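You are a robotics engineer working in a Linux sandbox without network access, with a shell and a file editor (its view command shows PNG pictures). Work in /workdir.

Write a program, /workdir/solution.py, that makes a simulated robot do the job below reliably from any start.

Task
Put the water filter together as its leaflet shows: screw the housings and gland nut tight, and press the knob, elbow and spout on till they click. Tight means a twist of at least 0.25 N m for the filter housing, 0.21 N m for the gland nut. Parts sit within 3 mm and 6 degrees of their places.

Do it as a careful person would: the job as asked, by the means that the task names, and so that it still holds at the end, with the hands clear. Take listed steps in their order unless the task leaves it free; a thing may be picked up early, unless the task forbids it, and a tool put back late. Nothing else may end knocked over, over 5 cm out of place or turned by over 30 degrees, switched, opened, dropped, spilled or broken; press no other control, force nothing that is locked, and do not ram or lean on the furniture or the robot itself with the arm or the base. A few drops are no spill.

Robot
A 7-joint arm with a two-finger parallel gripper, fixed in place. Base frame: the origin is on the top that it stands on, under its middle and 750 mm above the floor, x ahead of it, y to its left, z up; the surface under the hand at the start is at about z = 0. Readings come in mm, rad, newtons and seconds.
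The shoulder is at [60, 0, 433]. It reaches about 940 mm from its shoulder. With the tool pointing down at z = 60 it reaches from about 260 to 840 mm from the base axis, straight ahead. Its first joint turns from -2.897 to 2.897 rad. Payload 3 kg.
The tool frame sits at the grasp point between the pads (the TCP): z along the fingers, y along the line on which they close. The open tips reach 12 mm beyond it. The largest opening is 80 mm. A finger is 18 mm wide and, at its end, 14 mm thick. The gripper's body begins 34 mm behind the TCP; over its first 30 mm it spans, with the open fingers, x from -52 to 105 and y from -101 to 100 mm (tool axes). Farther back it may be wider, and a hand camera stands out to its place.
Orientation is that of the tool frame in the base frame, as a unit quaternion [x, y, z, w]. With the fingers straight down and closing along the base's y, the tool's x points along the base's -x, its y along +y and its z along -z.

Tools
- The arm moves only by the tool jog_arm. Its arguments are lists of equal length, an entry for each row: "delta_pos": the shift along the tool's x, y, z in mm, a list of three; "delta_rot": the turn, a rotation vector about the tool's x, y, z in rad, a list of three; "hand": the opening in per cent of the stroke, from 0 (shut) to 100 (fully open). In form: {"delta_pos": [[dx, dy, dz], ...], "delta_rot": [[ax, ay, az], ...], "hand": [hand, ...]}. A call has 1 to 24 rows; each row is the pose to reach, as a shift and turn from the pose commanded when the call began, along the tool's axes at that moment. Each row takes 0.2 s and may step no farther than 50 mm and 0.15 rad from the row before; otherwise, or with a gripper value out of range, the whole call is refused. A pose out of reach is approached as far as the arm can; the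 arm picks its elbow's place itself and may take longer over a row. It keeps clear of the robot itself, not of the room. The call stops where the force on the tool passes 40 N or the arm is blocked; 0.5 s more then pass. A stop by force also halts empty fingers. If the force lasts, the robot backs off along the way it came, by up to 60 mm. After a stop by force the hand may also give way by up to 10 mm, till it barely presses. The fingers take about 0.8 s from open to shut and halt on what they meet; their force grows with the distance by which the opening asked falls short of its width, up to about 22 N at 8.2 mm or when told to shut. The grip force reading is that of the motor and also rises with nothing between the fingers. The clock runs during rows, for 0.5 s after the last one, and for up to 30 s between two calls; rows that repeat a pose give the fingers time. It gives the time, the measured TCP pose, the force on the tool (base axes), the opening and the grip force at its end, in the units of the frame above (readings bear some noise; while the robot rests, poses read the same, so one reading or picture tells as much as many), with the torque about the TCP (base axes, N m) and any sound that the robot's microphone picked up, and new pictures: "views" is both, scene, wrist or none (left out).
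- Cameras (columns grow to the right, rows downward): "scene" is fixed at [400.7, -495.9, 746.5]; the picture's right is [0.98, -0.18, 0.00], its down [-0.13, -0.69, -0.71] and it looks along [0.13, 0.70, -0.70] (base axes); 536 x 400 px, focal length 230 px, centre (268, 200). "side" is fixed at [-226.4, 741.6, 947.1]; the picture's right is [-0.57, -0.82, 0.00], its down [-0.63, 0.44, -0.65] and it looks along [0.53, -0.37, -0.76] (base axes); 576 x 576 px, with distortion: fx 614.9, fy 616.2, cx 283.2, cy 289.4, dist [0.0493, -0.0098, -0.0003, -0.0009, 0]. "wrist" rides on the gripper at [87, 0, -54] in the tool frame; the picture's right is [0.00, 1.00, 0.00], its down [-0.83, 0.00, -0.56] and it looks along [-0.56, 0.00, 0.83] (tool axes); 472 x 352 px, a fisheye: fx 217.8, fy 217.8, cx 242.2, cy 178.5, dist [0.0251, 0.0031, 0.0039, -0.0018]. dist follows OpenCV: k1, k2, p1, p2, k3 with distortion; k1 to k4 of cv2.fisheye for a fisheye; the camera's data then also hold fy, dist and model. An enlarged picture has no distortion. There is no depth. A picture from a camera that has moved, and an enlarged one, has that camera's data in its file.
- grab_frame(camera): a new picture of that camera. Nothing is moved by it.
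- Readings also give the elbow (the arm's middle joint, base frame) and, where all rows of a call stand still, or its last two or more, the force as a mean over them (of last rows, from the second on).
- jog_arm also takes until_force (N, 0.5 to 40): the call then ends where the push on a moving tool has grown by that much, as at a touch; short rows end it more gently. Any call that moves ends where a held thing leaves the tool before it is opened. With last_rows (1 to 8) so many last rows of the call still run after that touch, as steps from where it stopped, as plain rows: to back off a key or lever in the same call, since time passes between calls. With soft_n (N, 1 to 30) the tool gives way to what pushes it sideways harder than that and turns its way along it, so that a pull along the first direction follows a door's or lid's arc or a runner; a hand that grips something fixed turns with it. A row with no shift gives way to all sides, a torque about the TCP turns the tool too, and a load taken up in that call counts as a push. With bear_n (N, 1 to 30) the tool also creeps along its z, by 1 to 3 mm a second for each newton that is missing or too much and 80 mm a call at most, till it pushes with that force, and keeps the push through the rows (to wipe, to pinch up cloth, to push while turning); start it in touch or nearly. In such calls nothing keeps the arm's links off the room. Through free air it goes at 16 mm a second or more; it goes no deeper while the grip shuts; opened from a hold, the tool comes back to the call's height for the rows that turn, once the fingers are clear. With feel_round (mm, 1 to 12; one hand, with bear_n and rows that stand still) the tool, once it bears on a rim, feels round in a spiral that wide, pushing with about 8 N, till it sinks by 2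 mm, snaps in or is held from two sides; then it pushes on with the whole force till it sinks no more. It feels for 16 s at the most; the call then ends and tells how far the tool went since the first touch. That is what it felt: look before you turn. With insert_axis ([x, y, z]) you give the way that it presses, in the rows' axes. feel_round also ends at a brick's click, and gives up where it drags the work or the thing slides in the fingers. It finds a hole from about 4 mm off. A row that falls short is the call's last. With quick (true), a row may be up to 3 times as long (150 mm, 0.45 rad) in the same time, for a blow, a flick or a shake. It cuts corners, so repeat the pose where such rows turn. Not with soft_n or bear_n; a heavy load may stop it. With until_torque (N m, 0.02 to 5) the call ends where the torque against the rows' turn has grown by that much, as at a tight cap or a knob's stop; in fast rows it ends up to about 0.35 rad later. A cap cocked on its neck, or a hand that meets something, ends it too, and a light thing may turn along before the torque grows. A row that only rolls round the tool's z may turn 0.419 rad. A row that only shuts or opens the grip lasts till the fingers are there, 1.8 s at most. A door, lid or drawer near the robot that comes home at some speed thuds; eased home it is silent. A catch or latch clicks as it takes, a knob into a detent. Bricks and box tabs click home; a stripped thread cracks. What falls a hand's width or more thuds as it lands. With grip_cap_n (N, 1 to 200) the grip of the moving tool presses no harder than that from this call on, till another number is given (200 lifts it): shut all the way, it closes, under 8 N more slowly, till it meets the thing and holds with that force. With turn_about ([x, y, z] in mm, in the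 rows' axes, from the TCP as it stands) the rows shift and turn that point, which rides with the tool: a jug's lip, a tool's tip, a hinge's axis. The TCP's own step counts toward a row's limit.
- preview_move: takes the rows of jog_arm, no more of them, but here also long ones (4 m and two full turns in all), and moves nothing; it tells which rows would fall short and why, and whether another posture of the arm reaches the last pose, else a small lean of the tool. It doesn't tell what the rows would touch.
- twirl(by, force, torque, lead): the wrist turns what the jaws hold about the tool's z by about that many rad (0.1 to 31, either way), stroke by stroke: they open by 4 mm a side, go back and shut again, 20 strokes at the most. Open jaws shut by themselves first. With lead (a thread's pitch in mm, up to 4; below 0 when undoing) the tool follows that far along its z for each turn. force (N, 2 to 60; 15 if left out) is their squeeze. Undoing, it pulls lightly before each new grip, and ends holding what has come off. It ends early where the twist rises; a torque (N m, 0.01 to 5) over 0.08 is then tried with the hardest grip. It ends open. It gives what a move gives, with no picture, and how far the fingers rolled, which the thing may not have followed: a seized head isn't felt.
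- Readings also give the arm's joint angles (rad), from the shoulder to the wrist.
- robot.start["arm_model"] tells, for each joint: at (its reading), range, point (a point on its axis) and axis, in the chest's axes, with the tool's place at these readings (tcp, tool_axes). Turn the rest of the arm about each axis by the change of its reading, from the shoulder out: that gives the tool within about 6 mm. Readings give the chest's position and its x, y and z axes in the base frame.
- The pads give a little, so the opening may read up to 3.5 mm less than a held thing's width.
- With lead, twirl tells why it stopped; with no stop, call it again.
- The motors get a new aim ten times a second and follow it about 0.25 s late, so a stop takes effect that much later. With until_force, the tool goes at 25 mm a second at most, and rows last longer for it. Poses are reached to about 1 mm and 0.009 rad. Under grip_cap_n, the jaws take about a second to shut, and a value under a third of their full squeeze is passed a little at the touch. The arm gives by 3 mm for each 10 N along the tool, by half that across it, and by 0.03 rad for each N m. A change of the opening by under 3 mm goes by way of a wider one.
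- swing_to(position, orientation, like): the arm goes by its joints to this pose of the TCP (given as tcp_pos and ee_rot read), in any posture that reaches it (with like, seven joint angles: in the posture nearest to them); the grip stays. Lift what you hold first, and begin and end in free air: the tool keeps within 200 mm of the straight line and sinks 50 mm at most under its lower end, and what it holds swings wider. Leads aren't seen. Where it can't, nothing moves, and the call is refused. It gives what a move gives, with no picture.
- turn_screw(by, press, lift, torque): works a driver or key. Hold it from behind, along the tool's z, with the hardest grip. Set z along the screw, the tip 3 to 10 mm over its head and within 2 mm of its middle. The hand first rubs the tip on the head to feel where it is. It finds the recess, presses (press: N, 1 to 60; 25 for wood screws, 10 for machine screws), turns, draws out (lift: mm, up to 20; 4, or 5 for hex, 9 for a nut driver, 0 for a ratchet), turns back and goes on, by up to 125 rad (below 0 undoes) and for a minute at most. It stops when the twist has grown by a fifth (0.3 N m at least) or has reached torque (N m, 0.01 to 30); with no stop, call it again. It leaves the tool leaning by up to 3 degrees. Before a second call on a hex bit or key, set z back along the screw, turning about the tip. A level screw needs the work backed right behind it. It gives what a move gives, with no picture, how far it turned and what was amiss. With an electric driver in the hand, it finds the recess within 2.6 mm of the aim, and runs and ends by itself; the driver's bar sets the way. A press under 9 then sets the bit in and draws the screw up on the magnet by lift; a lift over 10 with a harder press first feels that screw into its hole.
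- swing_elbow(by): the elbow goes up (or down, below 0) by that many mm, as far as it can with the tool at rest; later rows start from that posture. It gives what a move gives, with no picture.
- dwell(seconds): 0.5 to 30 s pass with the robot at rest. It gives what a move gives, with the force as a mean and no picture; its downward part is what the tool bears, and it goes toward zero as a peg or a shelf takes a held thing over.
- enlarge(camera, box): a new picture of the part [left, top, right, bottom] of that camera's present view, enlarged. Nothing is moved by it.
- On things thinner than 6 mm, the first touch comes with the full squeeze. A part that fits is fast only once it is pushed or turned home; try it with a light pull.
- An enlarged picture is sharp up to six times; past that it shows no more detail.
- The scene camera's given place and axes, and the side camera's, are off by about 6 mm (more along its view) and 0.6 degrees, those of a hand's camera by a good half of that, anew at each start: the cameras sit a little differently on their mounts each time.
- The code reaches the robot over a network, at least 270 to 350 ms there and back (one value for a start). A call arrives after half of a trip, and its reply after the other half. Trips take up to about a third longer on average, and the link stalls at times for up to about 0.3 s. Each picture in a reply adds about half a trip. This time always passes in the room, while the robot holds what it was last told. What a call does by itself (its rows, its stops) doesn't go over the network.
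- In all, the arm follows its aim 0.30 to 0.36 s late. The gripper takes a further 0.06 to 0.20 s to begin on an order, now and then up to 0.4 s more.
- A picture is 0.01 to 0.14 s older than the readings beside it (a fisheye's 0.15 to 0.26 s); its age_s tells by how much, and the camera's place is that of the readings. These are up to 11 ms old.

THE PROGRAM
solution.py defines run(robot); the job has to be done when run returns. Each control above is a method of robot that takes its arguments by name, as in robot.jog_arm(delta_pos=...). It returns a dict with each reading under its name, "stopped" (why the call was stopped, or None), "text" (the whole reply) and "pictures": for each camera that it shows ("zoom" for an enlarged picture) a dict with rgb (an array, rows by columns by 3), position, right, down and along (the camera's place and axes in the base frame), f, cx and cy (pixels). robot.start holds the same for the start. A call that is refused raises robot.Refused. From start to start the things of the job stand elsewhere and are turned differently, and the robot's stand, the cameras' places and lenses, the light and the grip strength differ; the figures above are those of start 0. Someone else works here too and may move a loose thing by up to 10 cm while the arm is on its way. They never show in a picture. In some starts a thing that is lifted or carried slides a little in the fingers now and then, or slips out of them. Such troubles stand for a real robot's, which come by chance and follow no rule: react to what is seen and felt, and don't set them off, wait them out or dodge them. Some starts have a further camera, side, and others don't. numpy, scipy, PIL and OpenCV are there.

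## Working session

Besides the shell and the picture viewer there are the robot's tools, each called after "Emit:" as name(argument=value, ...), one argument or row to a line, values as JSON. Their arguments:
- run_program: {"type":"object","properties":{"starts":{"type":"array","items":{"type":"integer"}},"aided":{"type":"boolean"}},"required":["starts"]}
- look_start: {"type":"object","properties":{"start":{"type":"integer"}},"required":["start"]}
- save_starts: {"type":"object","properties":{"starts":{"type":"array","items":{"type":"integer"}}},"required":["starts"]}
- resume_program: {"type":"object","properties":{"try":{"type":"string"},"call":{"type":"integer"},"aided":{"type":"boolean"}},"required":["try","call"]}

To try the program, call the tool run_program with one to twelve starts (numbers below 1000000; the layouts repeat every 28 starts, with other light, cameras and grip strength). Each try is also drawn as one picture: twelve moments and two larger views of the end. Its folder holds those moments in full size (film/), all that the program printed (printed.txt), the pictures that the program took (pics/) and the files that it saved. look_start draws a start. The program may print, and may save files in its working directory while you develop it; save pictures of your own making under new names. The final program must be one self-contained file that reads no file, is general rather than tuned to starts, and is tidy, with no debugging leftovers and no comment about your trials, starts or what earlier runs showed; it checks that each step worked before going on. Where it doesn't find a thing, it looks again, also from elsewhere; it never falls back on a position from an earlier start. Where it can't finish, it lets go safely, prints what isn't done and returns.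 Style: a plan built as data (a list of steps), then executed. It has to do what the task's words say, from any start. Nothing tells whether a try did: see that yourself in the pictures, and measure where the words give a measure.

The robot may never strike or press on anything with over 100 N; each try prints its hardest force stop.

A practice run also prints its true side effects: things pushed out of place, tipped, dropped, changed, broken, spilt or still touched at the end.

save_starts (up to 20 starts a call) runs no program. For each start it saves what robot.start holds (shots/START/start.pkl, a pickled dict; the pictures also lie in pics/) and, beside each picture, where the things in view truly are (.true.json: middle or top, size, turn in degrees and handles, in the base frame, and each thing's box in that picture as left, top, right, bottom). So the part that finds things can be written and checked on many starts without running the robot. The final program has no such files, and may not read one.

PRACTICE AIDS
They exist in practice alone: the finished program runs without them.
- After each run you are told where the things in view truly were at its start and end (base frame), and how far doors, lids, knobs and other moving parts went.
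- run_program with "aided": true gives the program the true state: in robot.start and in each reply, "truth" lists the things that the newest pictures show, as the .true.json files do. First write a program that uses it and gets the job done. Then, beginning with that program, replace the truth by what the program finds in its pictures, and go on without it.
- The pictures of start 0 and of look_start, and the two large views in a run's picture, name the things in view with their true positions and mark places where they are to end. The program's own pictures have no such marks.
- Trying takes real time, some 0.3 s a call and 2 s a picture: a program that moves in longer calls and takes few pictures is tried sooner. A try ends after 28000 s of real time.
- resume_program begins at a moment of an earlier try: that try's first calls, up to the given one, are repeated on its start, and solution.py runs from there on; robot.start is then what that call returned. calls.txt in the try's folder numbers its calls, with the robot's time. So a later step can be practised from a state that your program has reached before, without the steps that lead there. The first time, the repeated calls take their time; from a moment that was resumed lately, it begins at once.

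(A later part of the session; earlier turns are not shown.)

```bash
cd /workdir; cat src/10_geometry.py src/20_kinematics.py
```

```text
"""Assemble the water filter as its leaflet shows.

Lengths are in mm and angles in rad. Poses are 4x4 matrices in the robot's base frame.
The hand camera finds the filter base, is calibrated on it, and then finds every part by
fitting the part's outline to the picture. Grips and arm postures are chosen against a
model of the room, and each part is checked by feel and by sight once it is on.
"""
import heapq
import math
from dataclasses import dataclass, field, replace

import cv2
import numpy as np
from scipy.spatial.transform import Rotation

X, Y, Z = np.eye(3)
DEG = math.pi / 180


class Trouble(Exception):
    """An action did not work; the step may be tried again."""


# ---------------------------------------------------------------- poses and solids

def unit(v):
    v = np.asarray(v, float)
    return v / (np.linalg.norm(v, axis=-1, keepdims=True) + 1e-12)


def shift(*v):
    """A translation, given as x, y, z or as an array of vectors."""
    v = np.asarray(v[0] if len(v) == 1 else v, float)
    T = np.tile(np.eye(4), v.shape[:-1] + (1, 1))
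    T[..., :3, 3] = v
    return T


def turn(axis, angle=1.0):
    """A rotation about an axis; either may be an array of them."""
    v = np.asarray(axis, float) * np.asarray(angle, float)[..., None]
    T = shift(np.zeros(v.shape))
    T[..., :3, :3] = Rotation.from_rotvec(v.reshape(-1, 3)).as_matrix().reshape(v.shape + (3,))
    return T


def inverse(T):
    out = shift(-np.einsum("...ji,...j->...i", T[..., :3, :3], T[..., :3, 3]))
    out[..., :3, :3] = np.swapaxes(T[..., :3, :3], -1, -2)
    return out


def apply(T, points):
    return np.asarray(points, float) @ np.swapaxes(T[..., :3, :3], -1, -2) + (
        T[..., None, :3, 3] if np.ndim(points) > 1 else T[..., :3, 3])


def rotvec(T):
    return Rotation.from_matrix(T[..., :3, :3]).as_rotvec()


def heading(v):
    return math.atan2(v[1], v[0])


def wrap(angle):
    return (angle + math.pi) % math.tau - math.pi


def between(u, v):
    return math.acos(np.clip(unit(u) @ unit(v), -1, 1))


def aligning(u, v):
    """The smallest rotation that takes direction u to direction v."""
    axis = np.cross(u, v)
    if np.linalg.norm(axis) < 1e-9:
        axis = np.cross(u, X if abs(unit(u)[0]) < 0.9 else Y)
    return turn(unit(axis), between(u, v))


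def about(point, rotation):
    return shift(point) @ rotation @ shift(-np.asarray(point, float))


def blend(A, B, shares):
    """Poses on the straight way from A to B."""
    shares = np.asarray(shares, float)
    T = A @ turn(rotvec(inverse(A) @ B), shares)
    T[..., :3, 3] = A[:3, 3] + shares[..., None] * (B[:3, 3] - A[:3, 3])
    return T


def apart(A, B, lever=100.0):
    """How far poses are from one another, a turn counting as at the end of a lever."""
    step = inverse(A) @ B
    return np.hypot(np.linalg.norm(step[..., :3, 3], axis=-1), lever * np.linalg.norm(rotvec(step), axis=-1))


@dataclass
class Solid:
    """A box, or a cylinder along its z, given by the pose of its middle and its half sizes."""
    pose: np.ndarray
    half: np.ndarray
    round: bool = False
    colour: str = None
    rims: bool = True
    bevel: float = 0.0

    def moved(self, T):
        return replace(self, pose=T @ self.pose)

    def distance(self, points):
        local = np.abs((points - self.pose[:3, 3]) @ self.pose[:3, :3])
        if self.round:
            a, b = np.hypot(local[..., 0], local[..., 1]) - self.half[0], local[..., 2] - self.half[2]
            return np.hypot(np.maximum(a, 0), np.maximum(b, 0)) + np.minimum(np.maximum(a, b), 0)
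        a, b, c = np.moveaxis(local - self.half, -1, 0)
        outside = np.sqrt(np.maximum(a, 0) ** 2 + np.maximum(b, 0) ** 2 + np.maximum(c, 0) ** 2)
        return outside + np.minimum(np.maximum(np.maximum(a, b), c), 0)

    def blocks(self, points, eye, shrink):
        p = (points - self.pose[:3, 3]) @ self.pose[:3, :3]
        d = (eye - points) @ self.pose[:3, :3] + 1e-9
        half = np.maximum(self.half - shrink - 0.3 * self.bevel, 1e-3)
        t0, t1 = (-half - p) / d, (half - p) / d
        enter, leave = np.minimum(t0, t1).max(-1), np.maximum(t0, t1).min(-1)
        if self.round:
            a, b = (d[..., :2] ** 2).sum(-1), (p[..., :2] * d[..., :2]).sum(-1)
            root = np.sqrt(np.maximum(b * b - a * ((p[..., :2] ** 2).sum(-1) - half[0] ** 2), 0))
            enter, leave = np.maximum(enter, (-b - root) / a), np.minimum(leave, (root - b) / a)
        return np.maximum(enter, 0) < np.minimum(leave, 1)


def box(x, y, z, colour=None, bevel=0.0):
    low, high = np.array([x, y, z], float).T
    return Solid(shift((low + high) / 2), (high - low) / 2, False, colour, bevel=bevel)


def rod(a, b, radius, colour=None, rims=True):
    a, b = np.array(a, float), np.array(b, float)
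    half = np.array([radius, radius, np.linalg.norm(b - a) / 2])
    return Solid(shift((a + b) / 2) @ aligning(Z, b - a), half, True, colour, rims)


def post(z0, z1, radius, colour=None, at=(0, 0)):
    return rod((*at, z0), (*at, z1), radius, colour)


def disc(z, radius, colour=None, at=(0, 0)):
    return post(z, z + 0.01, radius, colour, at)


def hidden(points, eye, solids, shrink=0.3):
    """Whether any of the solids stands between each point and the eye."""
    found = np.zeros(points.shape[:-1], bool)
    for solid in solids:
        if solid.half[2] > 0.1:
            found |= solid.blocks(points, eye, shrink)
    return found


def gaps(centres, radii, solids, enough=50.0):
    """The gaps (n, solids) between sets of spheres (n, k, 3) and the solids, counted up to `enough`."""
    found = np.full((len(centres), len(solids) + 1), enough)
    middle = centres.mean(1)
    spread = (np.linalg.norm(centres - middle[:, None], axis=-1) + radii).max(-1) + enough
    for k, solid in enumerate(solids):
        near = solid.distance(middle) < spread
        if near.any():
            found[near, k] = np.minimum((solid.distance(centres[near]) - radii).min(-1), enough)
    return found


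def clearance(centres, radii, solids):
    return gaps(centres, radii, solids).min(-1)

# ---------------------------------------------------------------- the robot's shape and joints

SHOULDER = np.array([60.0, 0.0, 433.0])
LINKS = [(0, 0, 0), (0, 0, -1), (0, 316, 1), (82.5, 0, 1), (-82.5, 384, -1), (0, 0, 1), (88, 0, 1)]
LOW = np.array([-2.862, -1.728, -2.862, 0.105, -2.862, -0.576, -3.648])
HIGH = np.array([2.862, 1.728, 2.862, 3.037, 2.862, 3.124, 2.077])
WRIST_TO_TCP = 207.0
STROKE = 80.0
DOWN = turn(Y, math.pi)
CAMERA = shift(87, 0, -53.6) @ turn(Y, -34.17 * DEG) @ turn(Z, math.pi / 2)

STAND = [box((-200, 146), (-136, 211), (70, 100)), post(0, 70, 95), post(100, 1300, 30, at=(-160, 168)),
         post(100, 200, 72, at=(60, 0)), box((-95, 60), (-70, 70), (100, 185)), post(200, 433, 60, at=(60, 0))]

KEEP_OFF = 25.0       # the room that the controller keeps between the hand and the robot's own column

ARM_BALLS = np.array([  # link, centre in the link's frame, radius
    (1, 0, -75, 0, 58), (1, 0, -30, 0, 60), (1, 0, -35, -70, 56),
    (2, 0, 0, 30, 60), (2, 0, 0, 75, 58), (2, 0, -65, 35, 56), (2, 0, -120, 0, 58), (2, 0, -170, 0, 58),
    (3, 0, 0, -60, 56), (3, 0, 0, -105, 58), (3, 82, 60, 0, 54), (3, 82, 20, 0, 55), (3, 40, 25, -35, 55),
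    (4, 0, 0, 20, 55), (4, 0, 0, 60, 54), (4, -82, 100, 0, 57), (4, -82, 60, 0, 55), (4, -40, 35, 25, 55),
    (5, 0, 30, 0, 50), (5, 0, 78, 0, 50), (5, 0, 0, -225, 57), (5, 0, 45, -180, 46), (5, 0, 72, -135, 35),
    (5, 0, 85, -95, 33), (5, 0, 92, -55, 35),
    (6, 0, 0, 5, 50), (6, 88, 35, 0, 46), (6, 88, 0, 0, 46), (6, 88, -22, 0, 45), (6, 45, 10, 5, 47)], float)
ARM_LINK = ARM_BALLS[:, 0].astype(int)

HAND_BALLS = np.array(
    [(0, y, -54, 20) for y in np.linspace(-81, 81, 9)]
    + [(0, y, z, 24) for y in np.linspace(-76, 78, 7) for z in (-72, -90)]
    + [(x, y, -40, 6) for y in np.linspace(-92, 92, 13) for x in (-14, 14)]
    + [(-41, y, z, 12) for y in (-4, 4) for z in (-58, -70)]
    + [(-50, y, z, 3) for y in (-13, 13) for z in (-49, -64, -79)]
    + [(93, 0, -66, 15), (42, 0, -89, 9), (57, 0, -83, 9), (72, 0, -76, 9)]
    + [(x, y, z, 2) for x, z in ((76, -62), (97, -51), (109, -70), (91, -81)) for y in (-11, 11)]
    + [(0, 0, -138, 46), (-14, -64, -131, 24), (14, -64, -131, 24), (0, 90, -115, 15)]
    + [(33 * math.cos(a), 33 * math.sin(a), -121, 12) for a in np.arange(8) * math.tau / 8], float)
FINGER_BALLS = np.array(
    [(x, y, z, 2) for x in (-7, 7) for y in (2, 12) for z in (-4, 9.7)] + [(0, 7, 3, 7), (0, 2, 9.7, 2), (0, 12, 9.7, 2)]
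    + [(x, 12.5, -15, 6.5) for x in (-4, 4)] + [(x, 18, -28, 7.5) for x in (-4, 4)], float)


def hand_balls(gap):
    """Spheres (x, y, z, radius) that fill the hand, in the tool frame, at this opening."""
    finger = FINGER_BALLS + (0, gap / 2, 0, 0)
    return np.concatenate([HAND_BALLS, finger, finger * (1, -1, 1, 1)])


def hand_solids(gap):
    """What of the hand can stand in its camera's way, in the tool frame."""
    finger = [box((-10, 10), (gap / 2, gap / 2 + 15), (-10, 12.5)), box((-12, 12), (gap / 2 + 3, gap / 2 + 26), (-36, -8))]
    return [box((-24, 24), (-102, 102), (-100, -33))] + finger + [solid.moved(turn(Z, math.pi)) for solid in finger]


def spin(angle):
    c, s = np.cos(angle), np.sin(angle)
    R = np.zeros(np.shape(angle) + (3, 3))
    R[..., 0, 0], R[..., 0, 1], R[..., 1, 0], R[..., 1, 1], R[..., 2, 2] = c, -s, s, c, 1
    return R


def link_frames(q):
    """Poses of the seven links and of the tool, for joint readings (..., 7)."""
    angles = np.asarray(q, float) * (1, 1, 1, -1, 1, -1, 1) + (0, 0, 0, 0, 0, math.pi, 0)
    T, frames = shift(SHOULDER), []
    for i, (a, d, quarter) in enumerate(LINKS):
        joint = shift(np.zeros(angles.shape[:-1] + (3,)) + (a, 0, d))
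        joint[..., :3, :3] = spin(angles[..., i])
        T = T @ LINK_TWIST[quarter] @ joint
        frames.append(T)
    return np.stack(frames + [T @ FLANGE], -3)


LINK_TWIST = {quarter: turn(X, quarter * math.pi / 2) for quarter in (-1, 0, 1)}
FLANGE = shift(0, 0, WRIST_TO_TCP) @ turn(Z, math.pi)


def postures(T, count=48):
    """All joint settings that reach the tool poses T (n, 4, 4), and the index of the pose for each."""
    q7 = np.linspace(LOW[6] + 0.06, HIGH[6] - 0.06, count) + np.zeros((len(T), 1))
    tip = LINK_TWIST[1][:3, :3]
    R7 = (T[:, :3, :3] * (-1, -1, 1))[:, None]
    R6 = R7 @ spin(-q7) @ tip.T
    wrist = T[:, None, :3, 3] - WRIST_TO_TCP * R7[..., 2] - 88 * R6[..., 0]
    back = np.einsum("...ji,...j->...i", R6, SHOULDER - wrist)
    upper, fore = math.hypot(316, 82.5), math.hypot(384, 82.5)
    cos4 = (upper ** 2 + fore ** 2 - (back ** 2).sum(-1)) / (2 * upper * fore)
    q4 = math.pi + math.atan2(82.5, 316) + math.atan2(82.5, 384) - np.arccos(np.clip(cos4, -1, 1))
    vx = 82.5 - 82.5 * np.cos(q4) + 316 * np.sin(q4)
    vy = -384 - 82.5 * np.sin(q4) - 316 * np.cos(q4)
    sin5 = back[..., 2] / vx
    solvable = (np.abs(cos4) < 1) & (np.abs(sin5) < 1)
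    index = np.nonzero(solvable)[0]
    R6, back, q4, q7, vx, vy, sin5 = (a[solvable] for a in (R6, back, q4, q7, vx, vy, sin5))
    found = []
    for q5 in (np.arcsin(sin5), wrap(math.pi - np.arcsin(sin5))):
        bend = np.arctan2(vy, vx * np.cos(q5)) - np.arctan2(back[:, 1], back[:, 0])
        R3 = R6 @ spin(-bend) @ tip.T @ spin(-q5) @ tip @ spin(q4) @ tip.T
        q1, q2 = np.arctan2(R3[:, 1, 2], R3[:, 0, 2]), np.arccos(np.clip(R3[:, 2, 2], -1, 1))
        q3, q6 = np.arctan2(R3[:, 2, 1], -R3[:, 2, 0]), wrap(math.pi - bend - 1.3) + 1.3
        found.append(np.stack([q1, q2, q3, q4, q5, q6, q7], -1))
        found.append(np.stack([wrap(q1 + math.pi), -q2, wrap(q3 + math.pi), q4, q5, q6, q7], -1))
    q, index = np.concatenate(found), np.tile(index, 4)
    allowed = (joint_room(q) > 0) & (np.abs(q[:, 2]) < 1.8)
    return q[allowed], index[allowed]


def joint_room(q):
    return np.minimum(q - LOW, HIGH - q).min(-1)


def follow(q, target):
    """The least change of the joints q (n, 7) that takes the tool to a nearby pose; NaN if none does."""
    q, lost = np.nan_to_num(q), np.isnan(q).any(-1)
    for _ in range(4):
        frames = link_frames(q)
        tool, axes = frames[:, 7], frames[:, :7, :3, 2] * np.array([1, 1, 1, -1, 1, -1, 1])[:, None]
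        J = np.concatenate([np.cross(axes, tool[:, None, :3, 3] - frames[:, :7, :3, 3]) / 300, axes], -1)
        twist = np.cross(tool[:, :3, :3], target[..., :3, :3], axis=-2).sum(-1) / 2
        error = np.concatenate([(target[..., :3, 3] - tool[:, :3, 3]) / 300, twist], -1)
        q += (J @ np.linalg.solve(np.swapaxes(J, 1, 2) @ J + 1e-4 * np.eye(6), error[..., None]))[..., 0]
    q[lost | (np.abs(error).max(-1) > 0.003)] = np.nan
    return q


def arm_gaps(q, solids, balls):
    """For joints q (n, 7): the arm's gaps to the solids, and the gap of arm and hand to the robot itself."""
    frames = link_frames(q)
    links = frames[:, ARM_LINK - 1]
    centres = np.einsum("nkij,kj->nki", links[..., :3, :3], ARM_BALLS[:, 1:4]) + links[..., :3, 3]
    radii = ARM_BALLS[:, 4]
    moving, near, far = ARM_LINK >= 3, ARM_LINK <= 2, ARM_LINK >= 5
    outer = np.concatenate([centres[:, far], apply(frames[:, 7], balls[:, :3])], 1)
    outer_radii = np.concatenate([radii[far], balls[:, 3]])
    own = np.minimum(clearance(centres[:, moving], radii[moving], STAND),
                     clearance(outer, outer_radii, STAND[2:]) - KEEP_OFF)
    for k in np.flatnonzero(near):
        apart = np.linalg.norm(outer - centres[:, k, None], axis=-1) - outer_radii - radii[k]
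        own = np.minimum(own, apart.min(-1))
    return gaps(centres[:, moving], radii[moving], solids), own
```

```bash
cd /workdir; cat src/25_outline.py src/30_parts.py src/40_arm.py
```

```text
# ---------------------------------------------------------------- how things look

# Bounds on brightness, red over green and blue over green, as logarithms, against white.
COLOURS = {
    "blue": ((-9, -9, 0.2), (9, -0.14, 9)),
    "red": ((-9, 0.42, -0.36), (9, 9, 9)),
    "brass": ((-9, -9, -9), (9, 0.6, -0.46)),
    "orange": ((-9, 0.22, -0.65), (9, 0.7, -0.17)),
    "brown": ((-9, 0.14, -0.4), (9, 0.36, -0.08)),
    "wood": ((-9, 0, -0.5), (9, 0.36, -0.11)),
    "grey": ((-9, -0.12, -0.13), (9, 0.1, 0.14)),
    "chrome": ((-9, -0.5, -0.13), (9, 0.1, 0.6)),
    "pale": ((-0.85, -0.1, -0.19), (9, 0.12, 0.1)),
    "black": ((-9, -0.12, -0.2), (-0.9, 0.14, 0.12)),
    None: ((9, 9, 9), (9, 9, 9)),
}


def likeness(tones, bounds):
    """How well tones (..., 3) keep within a colour's bounds (..., 2, 3), from 0 to 1."""
    inside = np.minimum(tones - bounds[..., 0, :], bounds[..., 1, :] - tones) / np.float32((0.3, 0.08, 0.08))
    return np.clip(np.minimum(np.minimum(inside[..., 0], inside[..., 1]), inside[..., 2]) + 0.5, 0, 1)


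def edge_samples(solid):
    """Rows of (point, direction, normals of the two faces, signed radius of a rounded edge), in the solid's frame."""
    def spread(half, pitch):
        count = int(np.clip(2 * half / pitch, 1, 24))
        return ((np.arange(count) + 0.5) / count * 2 - 1) * half

    if not solid.round:
        axes, half = np.eye(3), solid.half - solid.bevel
        return [(axes[i] * t + half * (a * axes[i - 1] + b * axes[i - 2]), axes[i], a * axes[i - 1], b * axes[i - 2], radius)
                for i in range(3) for a in (-1, 1) for b in (-1, 1) for t in spread(half[i], 16)
                for radius in {-solid.bevel, solid.bevel}]
    radius, _, half = solid.half
    rims = [(radius * n + end * half * Z, np.cross(Z, n), n, end * min(half / 4, 1) * Z, 0)
            for end in ((-1, 1) if half > 0.1 else (1,)) for n in spin(spread(math.pi, min(4 / radius, 0.39))) @ X if solid.rims]
    return rims + [(z * Z, Z, 0 * Z, 0 * Z, side * radius) for z in spread(half, 3 + radius / 5) for side in (-1, 1) if half > 1.5]


class Outline:
    """Samples of the edges that a set of solids can show."""

    def __init__(self, solids):
        self.solids = solids
        rows = [(apply(solid.pose, point), *(solid.pose[:3, :3] @ v for v in vectors), radius,
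                 0.45 * np.median(solid.half), COLOURS[solid.colour], solid.colour is not None)
                for solid in solids for point, *vectors, radius in edge_samples(solid)]
        (self.points, self.directions, self.first, self.second, self.flank,
         self.inset, self.bounds, self.coloured) = (np.array(column) for column in zip(*rows))

    def seen_from(self, eye):
        """For eyes (..., 3): the samples, the outward normals square to the line of sight,
        which samples face the eye, and which of them border on the background."""
        sight = eye[..., None, :] - self.points
        across = sight - (sight * self.directions).sum(-1, keepdims=True) * self.directions
        near = np.minimum(np.abs(self.flank) / np.linalg.norm(across, axis=-1), 1)[..., None]
        aside = np.sign(self.flank)[:, None] * np.sqrt(1 - near ** 2)
        flank = near * unit(across) + aside * np.cross(self.directions, unit(across))
        points = self.points + np.abs(self.flank)[:, None] * flank
        normals = unit(np.cross(self.directions, eye[..., None, :] - points))
        rounded = self.flank != 0
        towards = np.where(rounded[:, None], flank, sight)
        first, second = (towards * self.first).sum(-1) >= 0, (towards * self.second).sum(-1) >= 0
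        outward = np.where(rounded[:, None], flank, self.first + self.second)
        normals *= np.sign((normals * outward).sum(-1, keepdims=True))
        facing = np.where(rounded, first & second & (near[..., 0] < 1), first | second)
        return points, normals, facing, rounded | (first != second)


# ---------------------------------------------------------------- the kit and the room

@dataclass
class Mark:
    """A round spot of colour that a thing shows, the points at which it may be centred, and what is around it."""
    colour: str
    radius: float
    points: list
    around: str = "wood"


@dataclass
class Hold:
    """A way to hold a part: the tool's pose in the part's frame, the width held, and how awkward it is."""
    tool: np.ndarray
    width: float
    cost: float


@dataclass(eq=False)
class Kind:
    """A kind of thing, with its foot at the origin and z up, as it sits when it is on."""
    solids: list          # the room that it takes up
    shape: list           # its edges and colours
    marks: list
    rests: np.ndarray     # how it can rest on a level surface
    holds: list = ()
    symmetric: bool = True

    def __post_init__(self):
        self.outline = Outline(self.shape)
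        self.balls = np.concatenate([fill(solid) for solid in self.solids])
        centres, radii = self.balls[:, :3], self.balls[:, 3:]
        self.middle = ((centres - radii).min(0) + (centres + radii).max(0)) / 2
        self.size = (np.linalg.norm(centres - self.middle, axis=-1) + radii[:, 0]).max()
        self.spins = headings(36 if self.symmetric else 1)
        self.holds = sorted((hold for hold in self.holds if self.clears_palm(hold)), key=lambda hold: hold.cost)

    def loaded(self, riders):
        """The same with other things on it, given as (kind, pose)."""
        return replace(self, shape=self.shape + [solid.moved(pose) for kind, pose in riders for solid in kind.shape])

    def clears_palm(self, hold):
        return clearance(apply(hold.tool[None], HAND_BALLS[:, :3]), HAND_BALLS[:, 3], self.solids)[0] > 1


def holds(width, height, leans, cost=0.0, out=0.0, yaws=(0,), frame=np.eye(4)):
    """Holds that close square to the z axis of a frame of the part, and lean to either side of it (degrees).
    The TCP is `out` from the axis on the side of the lean, so that the tips clear the table under a lying part."""
    return [Hold(frame @ shift(0, 0, height) @ turn(Z, yaw * DEG) @ shift(side * out, 0, 0) @ turn(Y, side * lean * DEG) @ DOWN,
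                 width, cost + lean / 10)
            for lean in leans for side in ((1, -1) if lean else (1,)) for yaw in yaws]


def fill(solid):
    """Spheres (x, y, z, radius) that roughly fill a solid."""
    radius, _, half = solid.half
    r = min(radius, half, 9.0)
    count = 1 if radius - r < 0.5 else 12
    ring = [((radius - r) * math.cos(a), (radius - r) * math.sin(a)) for a in np.arange(count) * math.tau / count]
    centres = [(x, y, z) for x, y in ring for z in np.linspace(r - half, half - r, int((half - r) / r + 1.9))]
    return np.column_stack([apply(solid.pose, centres), np.full(len(centres), r)])


def on_axis(*heights):
    return np.outer(heights, Z)


def headings(count):
    return turn(Z, np.arange(count) * math.tau / count)


def lying(height, sides=(1,)):
    """Poses on the side, with the axis at that height, in all headings."""
    return np.concatenate([headings(20) @ shift(0, 0, height) @ turn(X, side * math.pi / 2) for side in sides])


def standing_or_lying(radius):
    return np.concatenate([headings(1), lying(radius)])


def cartridge(colour):
    return Kind([post(0, 85, 17.7)],
                [post(81, 85, 17.7, "grey"), post(4, 81, 16.8, colour), post(0, 4, 17.7), disc(85, 5.3)],
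                [Mark("grey", 17, on_axis(85, 70)), Mark(colour, 16, on_axis(25, 43))], standing_or_lying(17.7),
                holds(33.6, 68, (0, 15, 30)) + holds(33.6, 68, (45, 60), 4) + holds(33.6, 43, (90,), 4))


def spout():
    arc = [(32.4 * (1 - math.cos(a)), 0, 115.85 + 32.4 * math.sin(a)) for a in np.linspace(0, math.pi, 13)]
    line = [(0, 0, 0), *arc, (64.8, 0, 87)]
    coarse = [line[0], *arc[::3], line[-1]]
    return Kind([rod(a, b, 5.5) for a, b in zip(coarse, coarse[1:])],
                [rod(a, b, 5, "chrome" if min(a[2], b[2]) > 120 else None, a is line[0]) for a, b in zip(line, line[1:])],
                [Mark("chrome", 6, arc[::3])], lying(5, (-1, 1)),
                holds(10, 125, (0, 15, 30), yaws=(0, 180), frame=shift(1.5, 0, 0)) + holds(10, 75, (50, 65), 6, 10.3, (90, 270)), symmetric=False)


def elbow():
    solids = [post(16.5, 40, 8, "grey"), post(0, 16.5, 5, "grey"), rod((0, 0, 30.5), (22.6, 0, 30.5), 7.5, "grey"),
              rod((22.6, 0, 30.5), (25, 0, 30.5), 5.9, "blue")]
    over_all, level = shift(8.5, 0, 0), turn(Y, math.pi / 2)
    upright = holds(16, 33, (0, 15, 25, 35), yaws=(0, 180), frame=shift(2, 0, 0))
    slanting = holds(33, 32.3, (35, 45, 55), 4, 7.3, (90, 270), over_all)
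    flat = [hold for width, height, frame in ((33, 30.5, over_all), (40, 0, shift(0, 0, 20) @ level))
            for leans, out, cost in (((90,), 5.2, 0), ((90,), 8.2, 4), ((65, 115), 7.2, 3))
            for hold in holds(width, height, leans, cost, out, (90, 270), frame)]
    return Kind(solids, solids, [Mark("grey", 10, [(3, 0, 28)])], lying(8, (-1, 1)), upright + slanting + flat, symmetric=False)


RING = Kind([post(0, 4, 27.5)], [post(0, 4, 27.5, "red"), disc(4, 22.5)], [Mark("red", 27, on_axis(4))], headings(1),
            holds(55, 10.7, (0,)) + holds(55, 11.3, (15,), 1) + holds(55, 12.5, (30,), 1) + holds(55, 12.6, (0,), 5))
HOUSING = Kind([post(0, 116, 27.6), post(116, 120, 24)],
               [post(105, 115.6, 27.3, "blue"), disc(120, 23.5, "blue"), post(19, 105, 26.4), post(0, 19, 27.6, "blue")],
               [Mark("blue", 27, on_axis(120, 105, 90, 75, 60, 45, 30, 15))], standing_or_lying(27.6),
               holds(54.6, 104, (0, 15)) + holds(54.6, 106, (30, 45, 60), 4, 3) + holds(52.8, 60, (90,), 4))
SPINDLE = Kind([post(0, 18, 7), post(18, 44, 3.5)], [post(0, 18, 7, "brass"), post(18, 44, 3.5, "brass")],
               [Mark("brass", 7, on_axis(10, 18))], standing_or_lying(7),
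               holds(7, 37, (0, 16, 30)) + holds(7, 38, (45, 60), 4, 8.5) + holds(14, 12, (90,), 4, 6.5))
NUT = Kind([post(0, 14, 15.5)], [disc(14, 15.3, "chrome"), post(0, 14, 15.3), disc(14, 4)],
           [Mark("chrome", 15, on_axis(13))], standing_or_lying(15.5),
           holds(30.6, 15, (0, 12, 20, 30)) + holds(30.6, 15, (42,), 2) + holds(30.6, 15, (50, 60), 4) + holds(30.6, 10, (50,), 6) + holds(30.6, 7, (90,), 4))
KNOB = Kind([post(0, 19, 14)], [post(0, 15.5, 14, "blue"), disc(19, 11.2, "blue")],
            [Mark("blue", 14, on_axis(12))], standing_or_lying(14),
            holds(28, 15.5, (0, 16, 30)) + holds(28, 12, (45, 60), 4, 1.5) + holds(28, 9, (90,), 4))
ELBOW, SPOUT = elbow(), spout()

BASE_TOP = 32.0
BOSSES = [(-100.0, 0.0), (-18.0, 0.0), (64.0, 0.0)]
INLET, VALVE, OUTLET = (-162.0, 0.0), (140.0, -26.0), (140.0, 30.0)
BASE_SOLIDS = ([post(48.5, 64, 5.3, "blue", at) for at in BOSSES]
               + [post(32, 48, 9.75, "blue", INLET), box((-185, 185), (-55, 55), (0, BASE_TOP), "grey", 4),
                  post(32, 50.5, 10.7, "grey", VALVE), post(32, 50.5, 9.6, "grey", OUTLET)]
               + [post(32, 48.5, 22, "grey", at) for at in BOSSES])
BASE_SHAPE = ([post(48.5, 62, 5.3, "blue", at) for at in BOSSES] + BASE_SOLIDS[3:7] + [post(32, 47, 22, "grey", at) for at in BOSSES]
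              + [disc(48, 5.3, at=INLET)])
BASE = Kind(BASE_SOLIDS, BASE_SHAPE, [Mark("blue", 5.3, [(*at, 56) for at in BOSSES[:2]], "grey")], headings(72), symmetric=False)

RING_STANDS, ELBOW_HOLDER, SPOUT_HOLDER = [(-80, -82), (0, -82), (80, -82)], (-60, 83), (75, 83)
BOARD_SOLIDS = [box((-115, 115), (-117.5, 117.5), (0, 10), "brown", 1), post(10, 26, 11, "brown", ELBOW_HOLDER),
                post(10, 18, 13.9, "brown", (-74, 3.5)), post(10, 44, 13, "brown", SPOUT_HOLDER)]
BOARD = Kind(BOARD_SOLIDS + [post(10, 18, 27, at=at) for at in RING_STANDS],
             BOARD_SOLIDS + [disc(26, 5.3, at=ELBOW_HOLDER)],
             [Mark("red", 27, [(*at, 22) for at in RING_STANDS[:2]])], headings(72), symmetric=False)
BOARD_SPOTS = [(x, y, 10) for x in (-15, 25, 65) for y in (-15, 15)]
HOLDERS = {RING: [shift(*at, 18) for at in RING_STANDS], SPOUT: [shift(*SPOUT_HOLDER, 10) @ turn(Z, math.pi)]}
FULL_BOARD = BOARD.loaded([(RING, pose) for pose in HOLDERS[RING]])

LEAFLET_FACE = shift(0, -96, 0) @ turn(X, -30 * DEG)
LEAFLET = Kind([box((-212, 212), (-2, 60), (0, 307)).moved(LEAFLET_FACE), box((-212, 212), (-96, 98), (0, 4))],
               [box((-210, 210), (0, 3), (0, 305), "grey").moved(LEAFLET_FACE)], [], headings(1), symmetric=False)
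TABLE = box((-2000, 2000), (-2000, 2000), (-100, 0))
WALL = box((-2000, 2000), (420, 600), (0, 2000))


@dataclass(eq=False)
class Thing:
    name: str
    kind: Kind
    pose: np.ndarray = None
    score: float = 0.0    # how well the last pictures bore the pose out
    on: "Thing" = None    # what it has been put on, and moves with

    @property
    def middle(self):
        return apply(self.pose, self.kind.middle)

    def solids(self):
        return [] if self.pose is None else [solid.moved(self.pose) for solid in self.kind.solids]


# ---------------------------------------------------------------- driving the arm

class Arm:
    """The robot's controls in terms of poses. `pose` is the measured one, `aim` the commanded one."""

    def __init__(self, robot):
        self.robot, self.opening, self.sounds = robot, STROKE, []
        self.read(robot.start)

    def listen(self, reply):
        self.sounds += [line for line in reply.get("text", "").splitlines() if line.startswith("heard")]

    def read(self, reply):
        self.listen(reply)
        self.pose = shift(reply["tcp_pos"])
        self.pose[:3, :3] = Rotation.from_quat(reply["ee_rot"]).as_matrix()
        self.aim = self.pose
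        self.joints = np.array(reply["joint angles"], float)
        self.force, self.moment = np.array(reply["wrist_force"], float), np.array(reply["moment"], float)
        self.gap, self.stopped, self.text = reply["finger_gap"], reply.get("stopped") or "", reply.get("text", "")

    def jog(self, poses, openings=None, **options):
        """Pass through the poses, a row for each; tells whether all of them were run."""
        openings = np.minimum(openings or [self.opening] * len(poses), STROKE)
        for first in range(0, len(poses), 24):
            origin, hands = self.aim, openings[first:first + 24]
            rows = inverse(origin) @ np.array(poses[first:first + 24])
            shifts, turns = rows[:, :3, 3].round(1), rotvec(rows).round(3)
            batch = origin @ shift(shifts) @ turn(turns)
            self.read(self.robot.jog_arm(delta_pos=shifts.tolist(), delta_rot=turns.tolist(),
                                         hand=(100 * hands / STROKE).tolist(), **options))
            self.opening = float(hands[-1])
            if self.stopped or "out of reach" in self.text:
                if "row's line" in self.text:
                    way = np.concatenate([blend(a, b, np.linspace(0, 1, 60)) for a, b in zip([origin, *batch], batch)])
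                    self.aim = way[np.argmin(apart(way, self.pose))]
                return False
            if "bear_n" not in options:
                self.aim = batch[-1]
        return True

    def line(self, target, pace=25.0, rest=0, **options):
        """Go straight to a pose at `pace` mm a row, and rest there for some rows."""
        return self.jog(stride(self.aim, target, pace) + [target] * rest, **options)

    def fingers(self, opening):
        self.jog([self.aim], [opening])

    def swing(self, joints):
        """Go to a posture along a straight line of the joints; tells whether it got there."""
        tool = link_frames(joints)[7]
        try:
            self.read(self.robot.swing_to(position=tool[:3, 3].tolist(), like=joints.tolist(),
                                          orientation=Rotation.from_matrix(tool[:3, :3]).as_quat().tolist()))
        except self.robot.Refused:
            return self.jog(stride(self.aim, self.pose) + list(rows_along(self.joints, [joints])))
        if not self.stopped:
            self.aim = tool
        return not self.stopped


def stride(start, goal, pace=25.0):
    """Rows on the straight way between two poses."""
    step = inverse(start) @ goal
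    count = math.ceil(max(np.linalg.norm(step[:3, 3]) / pace, np.linalg.norm(rotvec(step)) / 0.12, 1))
    return list(blend(start, goal, np.arange(1, count + 1) / count))
```

```bash
cd /workdir; cat src/45_vision.py src/47_room.py
```

```text
# ---------------------------------------------------------------- finding things in pictures

@dataclass
class Lens:
    """What all pictures of the hand camera share: its place on the tool and the tone of white."""
    mount: np.ndarray
    white: np.ndarray


class View:
    """An enlarged picture of the hand camera."""

    def __init__(self, picture, lens, gap):
        self.rgb, self.f, self.centre = picture["rgb"], picture["f"], np.array([picture["cx"], picture["cy"]]) - 0.5
        given = shift(picture["position"])
        given[:3, :3] = Rotation.from_matrix(np.transpose([picture["right"], picture["down"], picture["along"]])).as_matrix()
        self.lens, self.tool = lens, given @ inverse(CAMERA)
        self.hand = [solid.moved(self.tool) for solid in hand_solids(gap)]
        self.develop()

    def develop(self):
        """Work out the tones: brightness, red over green and blue over green, as logarithms."""
        red, green, blue = cv2.split(np.log(cv2.GaussianBlur(self.rgb / self.lens.white, (0, 0), 0.8) + 8))
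        brightness = (red + green + blue) / 3
        self.tones = cv2.merge([brightness - np.float32(np.percentile(brightness[::4, ::4], 75)), red - green, blue - green])

    @property
    def pose(self):
        return self.tool @ self.lens.mount

    @property
    def eye(self):
        return self.pose[:3, 3]

    def project(self, points):
        """The pixels of points, and how many mm a pixel spans there."""
        pose = self.pose
        local = (points - pose[:3, 3]) @ pose[:3, :3]
        depth = np.maximum(local[..., 2], 1e-3)
        return local[..., :2] / depth[..., None] * self.f + self.centre, depth / self.f

    def meets(self, ray, heights):
        """Where a line of sight comes down to each of the heights."""
        return self.eye + ray * ((heights - self.eye[2]) / min(ray[2], -0.1))[..., None]

    def shows(self, points, margin=3):
        pixels = self.project(points)[0]
        return ((pixels > margin) & (pixels < np.array(self.tones.shape[1::-1]) - 1 - margin)).all(-1)

    def read(self, points):
        """The tones at points (..., n, 3)."""
        pixels = self.project(points)[0].astype(np.float32)
        tones = cv2.remap(self.tones, pixels.reshape(-1, *pixels.shape[-2:]), None, cv2.INTER_LINEAR,
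                          borderMode=cv2.BORDER_REPLICATE)
        return tones.reshape(points.shape)

    def spots(self, mark):
        """Spots like the mark, as (strength, how well the surroundings suit, direction)."""
        small, around = (likeness(self.tones[::2, ::2], np.float32(COLOURS[name])) for name in (mark.colour, mark.around))
        size = mark.radius * self.f * max(-self.pose[2, 2], 0.5) / self.eye[2] / 2
        for contour in cv2.findContours(np.uint8(small > 0.3), cv2.RETR_LIST, cv2.CHAIN_APPROX_SIMPLE)[0]:
            if 0 < cv2.contourArea(contour, True) < 8 * size ** 2:
                cv2.drawContours(small, [contour], 0, 1.0, -1)
        contrast = cv2.GaussianBlur(small, (0, 0), 0.6 * size) - cv2.GaussianBlur(small, (0, 0), 1.7 * size)
        peaks = (contrast > 0.06) & (contrast == cv2.dilate(contrast, np.ones((int(size) * 2 + 1,) * 2)))
        around = np.minimum(0.5 + cv2.blur(around, (int(size) * 4 + 15,) * 2), 1)
        return [(contrast[v, u], around[v, u], self.pose[:3, :3] @ [*((np.array([u, v]) * 2 - self.centre) / self.f), 1])
                for v, u in np.argwhere(peaks)]

    def samples(self, outline, poses):
        """An outline at poses (..., 4, 4), in the room's frame."""
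        points, normals, facing, border = outline.seen_from(apply(inverse(poses), self.eye))
        return apply(poses, points), normals @ np.swapaxes(poses[..., :3, :3], -1, -2), facing, border

    def colour_match(self, outline, points, normals, border, depth):
        """For each sample: has the picture the right colour inside of it, and another one outside?"""
        inset = normals * np.minimum(outline.inset, depth)[:, None]
        inner, outer = (likeness(self.read(points + side * inset), outline.bounds) for side in (-1, 1))
        return inner - 0.5 * outer * border

    def visible(self, outline, pose, others):
        points, _, facing, _ = self.samples(outline, pose)
        if not (facing & self.shows(points)).any():
            return facing & False
        own = hidden(apply(inverse(pose), points), apply(inverse(pose), self.eye), outline.solids)
        covered = hidden(points + 3 * unit(self.eye - points), self.eye, others + self.hand, -1.0)
        return facing & self.shows(points) & ~own & ~covered

    def edges(self, points, normals, reach):
        """For each sample the strongest edge near it: how far out along the normal, how strong, and a pixel's size."""
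        pixel = self.project(points)[1]
        step, marks = np.maximum(reach / 10, 0.6 * pixel), np.arange(-14, 15)
        tones = self.read(points[:, None] + (step[:, None] * marks)[..., None] * normals[:, None]) * (0.4, 1, 1)
        slope = np.linalg.norm(tones[:, 4:] - tones[:, :-4] + 2 * (tones[:, 3:-1] - tones[:, 1:-3]), axis=-1) / 2
        peak = (slope[:, 1:-1] >= slope[:, :-2]) & (slope[:, 1:-1] >= slope[:, 2:])
        nearness = np.exp(-(step[:, None] * marks[3:-3] / np.maximum(reach, 2 * pixel[:, None])) ** 2)
        best = np.argmax(peak * np.sqrt(slope[:, 1:-1]) * nearness, axis=1)
        before, at, after = (slope[np.arange(len(best)), best + k] for k in range(3))
        finer = np.clip(0.5 * (before - after) / np.minimum(before - 2 * at + after, -1e-6), -1, 1)
        return (marks[3:-3][best] + finer) * step, at, pixel


def rough_scores(kind, poses, views):
    """How well the colours in the pictures suit the thing at each of the poses."""
    outline, total, count = kind.outline, np.zeros(len(poses)), 8.0
    for view in views:
        points, normals, facing, border = view.samples(outline, poses)
        counted, shown = facing & outline.coloured, view.shows(points)
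        total += (view.colour_match(outline, points, normals, border, 8) * counted * shown).sum(-1)
        count += (counted * np.where(shown, 1, 0.25)).sum(-1)
    return total / count


def score(kind, pose, views, others, ignore=np.zeros(3)):
    """How well edges and colours bear out the pose, from 0 to 1. Edges that face along `ignore` do not count."""
    outline = kind.outline
    edged, counted = 0.0, (len(outline.points) // 16) * (1 - ignore @ ignore) + 3
    matched = [np.zeros(outline.coloured.sum() // 20 + 2)]
    for view in views:
        seen = view.visible(outline, pose, others)
        if seen.any():
            points, normals, _, border = view.samples(outline, pose)
            offset, strength, pixel = view.edges(points[seen], normals[seen], 1.5)
            weight = 1 - (normals[seen] @ ignore) ** 2
            edged += weight @ (np.minimum(strength / 0.12, 1) * np.exp(-(offset / np.hypot(0.9, 1.2 * pixel)) ** 2))
            counted += weight.sum()
            matched.append(view.colour_match(outline, points, normals, border, 2.5)[seen & outline.coloured])
    return math.sqrt(edged / counted * max(np.concatenate(matched).mean(), 0.05))


ON_THE_LEVEL = (50, 50, 1e-3, 1e-5, 1e-5, 1)
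NEARBY = (4, 4, 1e-3, 1e-5, 1e-5, 0.02)
IN_PLACE = (1, 1, 1e-3, 1e-5, 1e-5, 0.1)
ANY_WAY = (50, 50, 10, 0.4, 0.4, 1)
KNOWN_MOUNT = (1e-3,) * 3 + (1e-6,) * 3
SWELL = 0.3               # by how much an outline may look too wide or too narrow all round


def fit(kind, pose, views, others, slack=ON_THE_LEVEL, reach=6.0, axes=None, mount_slack=KNOWN_MOUNT):
    """Move a pose till the outline lies on the pictures' edges. `slack` tells how far it may shift
    along and turn about the `axes`; with `mount_slack` the camera's mount is set right as well."""
    start, seen = pose, [(view, view.visible(kind.outline, pose, others)) for view in views]
    seen = [(view, mask) for view, mask in seen if mask.sum() > 4]
    axes = shift(apply(pose, kind.middle)) if axes is None else axes
    prior, moved, R = np.diag(1 / np.square([*slack, *mount_slack, SWELL])), np.zeros(13), axes[:3, :3]
    for span in np.geomspace(reach, 1.0, 6) if seen else ():
        pivot, rows = apply(axes, moved[:3]), []
        for view, mask in seen:
            points, normals = (column[mask] for column in view.samples(kind.outline, pose)[:2])
            offset, strength, pixel = view.edges(points, normals, span)
            camera = view.pose[:3, :3]
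            rows.append(np.column_stack([
                normals @ R, np.cross(points - pivot, normals) @ R, -normals @ camera, -np.cross(points - view.eye, normals) @ camera,
                np.ones(len(points)), offset, np.minimum(strength / 0.15, 1), pixel]))
        rows = np.concatenate(rows)
        J, (offset, strength, pixel), step = rows[:, :13], rows[:, 13:].T, np.zeros(13)
        for spread in (1.0, 0.6, 0.4):
            outlier = (offset - J @ step) / np.hypot(spread * span, 0.7 * pixel)
            weight = strength / (1 + outlier ** 2) ** 2 / (0.6 ** 2 + (2 * pixel) ** 2)
            step = np.linalg.solve(J.T * weight @ J + prior, J.T * weight @ offset - prior @ moved)
        moved[:12] += step[:12]
        pose = shift(R @ step[:3]) @ about(pivot, turn(R @ step[3:6])) @ pose
        views[0].lens.mount = views[0].lens.mount @ shift(step[6:9]) @ turn(step[9:12])
    return shift(pose[:3, 3] - start[:3, 3]) @ about(start[:3, 3], aligning(start[:3, 2], pose[:3, 2])) @ start if kind.symmetric else pose


def sightings(mark, height, views, others, within):
    """The clearest spots like the mark that no other thing accounts for, as (view, direction, weight)."""
    spots = [(*spot, view) for view in views for spot in view.spots(mark)]
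    found, places = [], []
    for _, weight, ray, view in sorted(spots, key=lambda spot: -spot[0] * spot[1] ** 2):
        place, above = view.meets(ray, np.array([height, height + 10]))
        if len(found) < 24 and within(place) and all(np.linalg.norm(place - other) > 0.4 * mark.radius for other in places):
            places.append(place)
            if not hidden(above, view.eye, others + view.hand, -2.0):
                found.append((view, ray, weight))
    return found


def guesses(kind, views, others, floors, within):
    """Rough poses of the thing, best first; at each place one for every side that it may rest on."""
    found, centres, radii = [], kind.balls[:, :3], kind.balls[:, 3]
    for mark in kind.marks:
        offsets, rests = apply(kind.rests, mark.points).reshape(-1, 3), np.repeat(kind.rests, len(mark.points), axis=0)
        for view, ray, weight in sightings(mark, offsets[:, 2].max(), views, others, within):
            place = view.meets(ray, np.array(offsets[:, 2].mean()))
            levels = {solid.pose[2, 3] + solid.half[2] for solid in floors if solid.distance(place * (1, 1, 0)) < 40}
            poses = np.concatenate([shift(view.meets(ray, offsets[:, 2] + level) - offsets) @ rests for level in levels])
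            poses = poses[np.abs(clearance(apply(poses, centres), radii, floors) + 2) < 6]
            showing = [view] + [other for other in views if other is not view and other.shows(place, 10)]
            for some in (poses[poses[:, 2, 2] > 0.5], poses[poses[:, 2, 2] < 0.5]):
                if len(some):
                    some = some[np.argsort(-rough_scores(kind, some, showing[:2]))[:3]]
                    some = (shift(NUDGES * min(0.3 * mark.radius, 4))[:, None] @ some).reshape(-1, 4, 4)
                    scores = rough_scores(kind, some, showing)
                    found.append((weight * scores.max(), some[scores.argmax()]))
    distinct = []
    for _, pose in sorted(found, key=lambda pair: -pair[0]):
        if all(np.linalg.norm(apply(pose, kind.middle) - apply(other, kind.middle)) > 12 or pose[:3, 2] @ other[:3, 2] < 0.7
               for other in distinct):
            distinct.append(pose)
    return distinct


NUDGES = np.array([(x, y, 0) for x in (-1, 0, 1) for y in (-1, 0, 1)])


# ---------------------------------------------------------------- what is where

REACH = 900.0
LOST, LIKELY, SURE = 0.15, 0.42, 0.55
TILTS = [np.eye(4), *shift(0, 0, 4) @ turn(headings(6)[:, :3, 0], 25 * DEG)]


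class Room:
    """The things of the job, each with the pose at which it was last seen."""

    def __init__(self, parts):
        self.base, self.board, self.leaflet = Thing("filter base", BASE), Thing("board", FULL_BOARD), Thing("leaflet", LEAFLET)
        self.parts = parts
        self.things = [self.base, self.board, self.leaflet] + parts
        self.walls = []
        self.spots = []       # places on the table at which parts have stood

    def move(self, thing, pose):
        for part in self.parts:
            if part.on is thing:
                part.pose = pose @ inverse(thing.pose) @ part.pose
        thing.pose = pose

    def solids(self, *without):
        return [solid for thing in self.things if thing not in without for solid in thing.solids()]

    def in_sight(self, *without):
        """The solids that can hide something."""
        return STAND + self.solids(*without)

    def obstacles(self, *without):
        return [TABLE] + self.walls + self.solids(*without)

    def floors(self, thing):
        """The solids that the thing may rest on."""
        return [TABLE] + (self.base.solids() + self.board.solids() if thing in self.parts else [])

    def in_reach(self, point):
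        return np.linalg.norm((point - SHOULDER)[:2]) < REACH and all(wall.distance(point) > 20 for wall in self.walls)

    def settle(self, thing, pose, views):
        """The best fit near a pose, as (score, pose); a part that is seen from two sides may also prove to be tilted."""
        kind, others = thing.kind, self.in_sight(thing)
        level = fit(kind, pose, views, others)
        fits, middle = [(score(kind, level, views, others), level)], apply(level, kind.middle)
        if thing in self.parts and sum(view.shows(middle) for view in views) > 1:
            for tilt in TILTS if len(views) == 2 and 0.25 < fits[0][0] < 0.75 else TILTS[:1]:
                tilted = fit(kind, shift(middle) @ tilt @ shift(-middle) @ level, views, others, ANY_WAY)
                tilted = fit(kind, tilted, views, others, ANY_WAY, 3)
                if -3 < clearance(apply(tilted[None], kind.balls[:, :3]), kind.balls[:, 3], self.floors(thing))[0] < 4:
                    fits.append((score(kind, tilted, views, others) - 0.04, tilted))
        return max(fits, key=lambda pair: pair[0])

    def locate(self, carrier, views, widely=False):
        """Set right the pose of the base or the board, going by it and by all that is on it."""
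        riders = [part for part in self.parts if part.on is carrier]
        kind = carrier.kind.loaded([(part.kind, inverse(carrier.pose) @ part.pose) for part in riders])
        others, starts = self.in_sight(carrier, *riders), [carrier.pose]
        if widely:
            places = shift([(x, y, 0) for x in range(-100, 101, 10) for y in range(-100, 101, 10)])
            poses = (carrier.pose @ places[:, None] @ turn(Z, np.arange(-25, 26, 5) * DEG)).reshape(-1, 4, 4)
            scores = np.concatenate([rough_scores(kind, some, views) for some in np.array_split(poses, 100)])
            starts += [fit(kind, pose, views, others, reach=10) for pose in poses[np.argsort(-scores)[:5]]]
        fits = [fit(kind, fit(kind, pose, views, others, NEARBY), views, others, NEARBY, 2.5) for pose in starts]
        scores = [score(kind, pose, views, others) - 0.08 * (k > 0) for k, pose in enumerate(fits)]
        carrier.score = max(scores)
        self.move(carrier, fits[np.argmax(scores)])

    def free(self, thing, pose, decoys):
        """Whether the place is not another part's, the leaflet's or a decoy's."""
        middle = apply(pose, thing.kind.middle)
        rivals = [solid for other in self.parts if other is not thing for solid in other.solids()]
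        return thing not in self.parts or (all(solid.distance(middle) > 0 for solid in rivals)
                                           and all(solid.distance(middle) > 8 for solid in self.leaflet.solids())
                                           and all(np.linalg.norm(middle - place) > 25 for place in decoys))

    def search(self, thing, views, within=None, decoys=()):
        """Put the thing at its most likely place in the pictures; tells whether there is one."""
        def best(poses):
            poses = [pose for pose in poses if self.free(thing, pose, decoys)][:8]
            poses += [pose @ end_for_end for pose in poses if thing.kind.symmetric and pose[2, 2] < 0.5]
            fits = [self.settle(thing, pose, views) for pose in poses]
            return max((pair for pair in fits if pair[0] > LIKELY and self.free(thing, pair[1], decoys)),
                       key=lambda pair: pair[0], default=None)

        end_for_end = about(thing.kind.middle, turn(X, math.pi))
        holders = [] if self.board.pose is None else [self.board.pose @ pose for pose in HOLDERS.get(thing.kind, [])]
        found = best(holders) or best([thing.pose] * (thing.pose is not None) + guesses(
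            thing.kind, views, self.in_sight(thing), self.floors(thing), within or self.in_reach))
        thing.score = found[0] if found else 0.0
        if found:
            self.move(thing, found[1])
        return bool(found)

    def search_leaflet(self, views):
        places = shift([(u, v, 0) for u in range(-240, 241, 15) for v in range(200, 370, 12)])
        poses = (self.base.pose @ places[:, None] @ turn(Z, np.arange(-16, 17, 4) * DEG)).reshape(-1, 4, 4)
        views = [view for view in views if view.shows(apply(self.base.pose, (0, 220, 60)), -60)] or views
        scores = np.concatenate([rough_scores(LEAFLET, some, views) for some in np.array_split(poses, 24)])
        self.leaflet.pose = fit(LEAFLET, fit(LEAFLET, poses[scores.argmax()], views, STAND, reach=14), views, STAND)
        self.walls = [WALL.moved(self.base.pose)]

    def white(self, views):
        """The colour of the base's top."""
        points = apply(self.base.pose, [(u, v, BASE_TOP) for u in range(-170, 171, 20) for v in (-42, 42)])
        tones = [view.read(points[None])[0, view.shows(points) & ~hidden(points, view.eye, STAND + view.hand)] for view in views]
        _, red, blue = np.median(np.concatenate(tones), axis=0)
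        return views[0].lens.white * np.exp(np.float32((red, 0, blue)) * 1.05)
```

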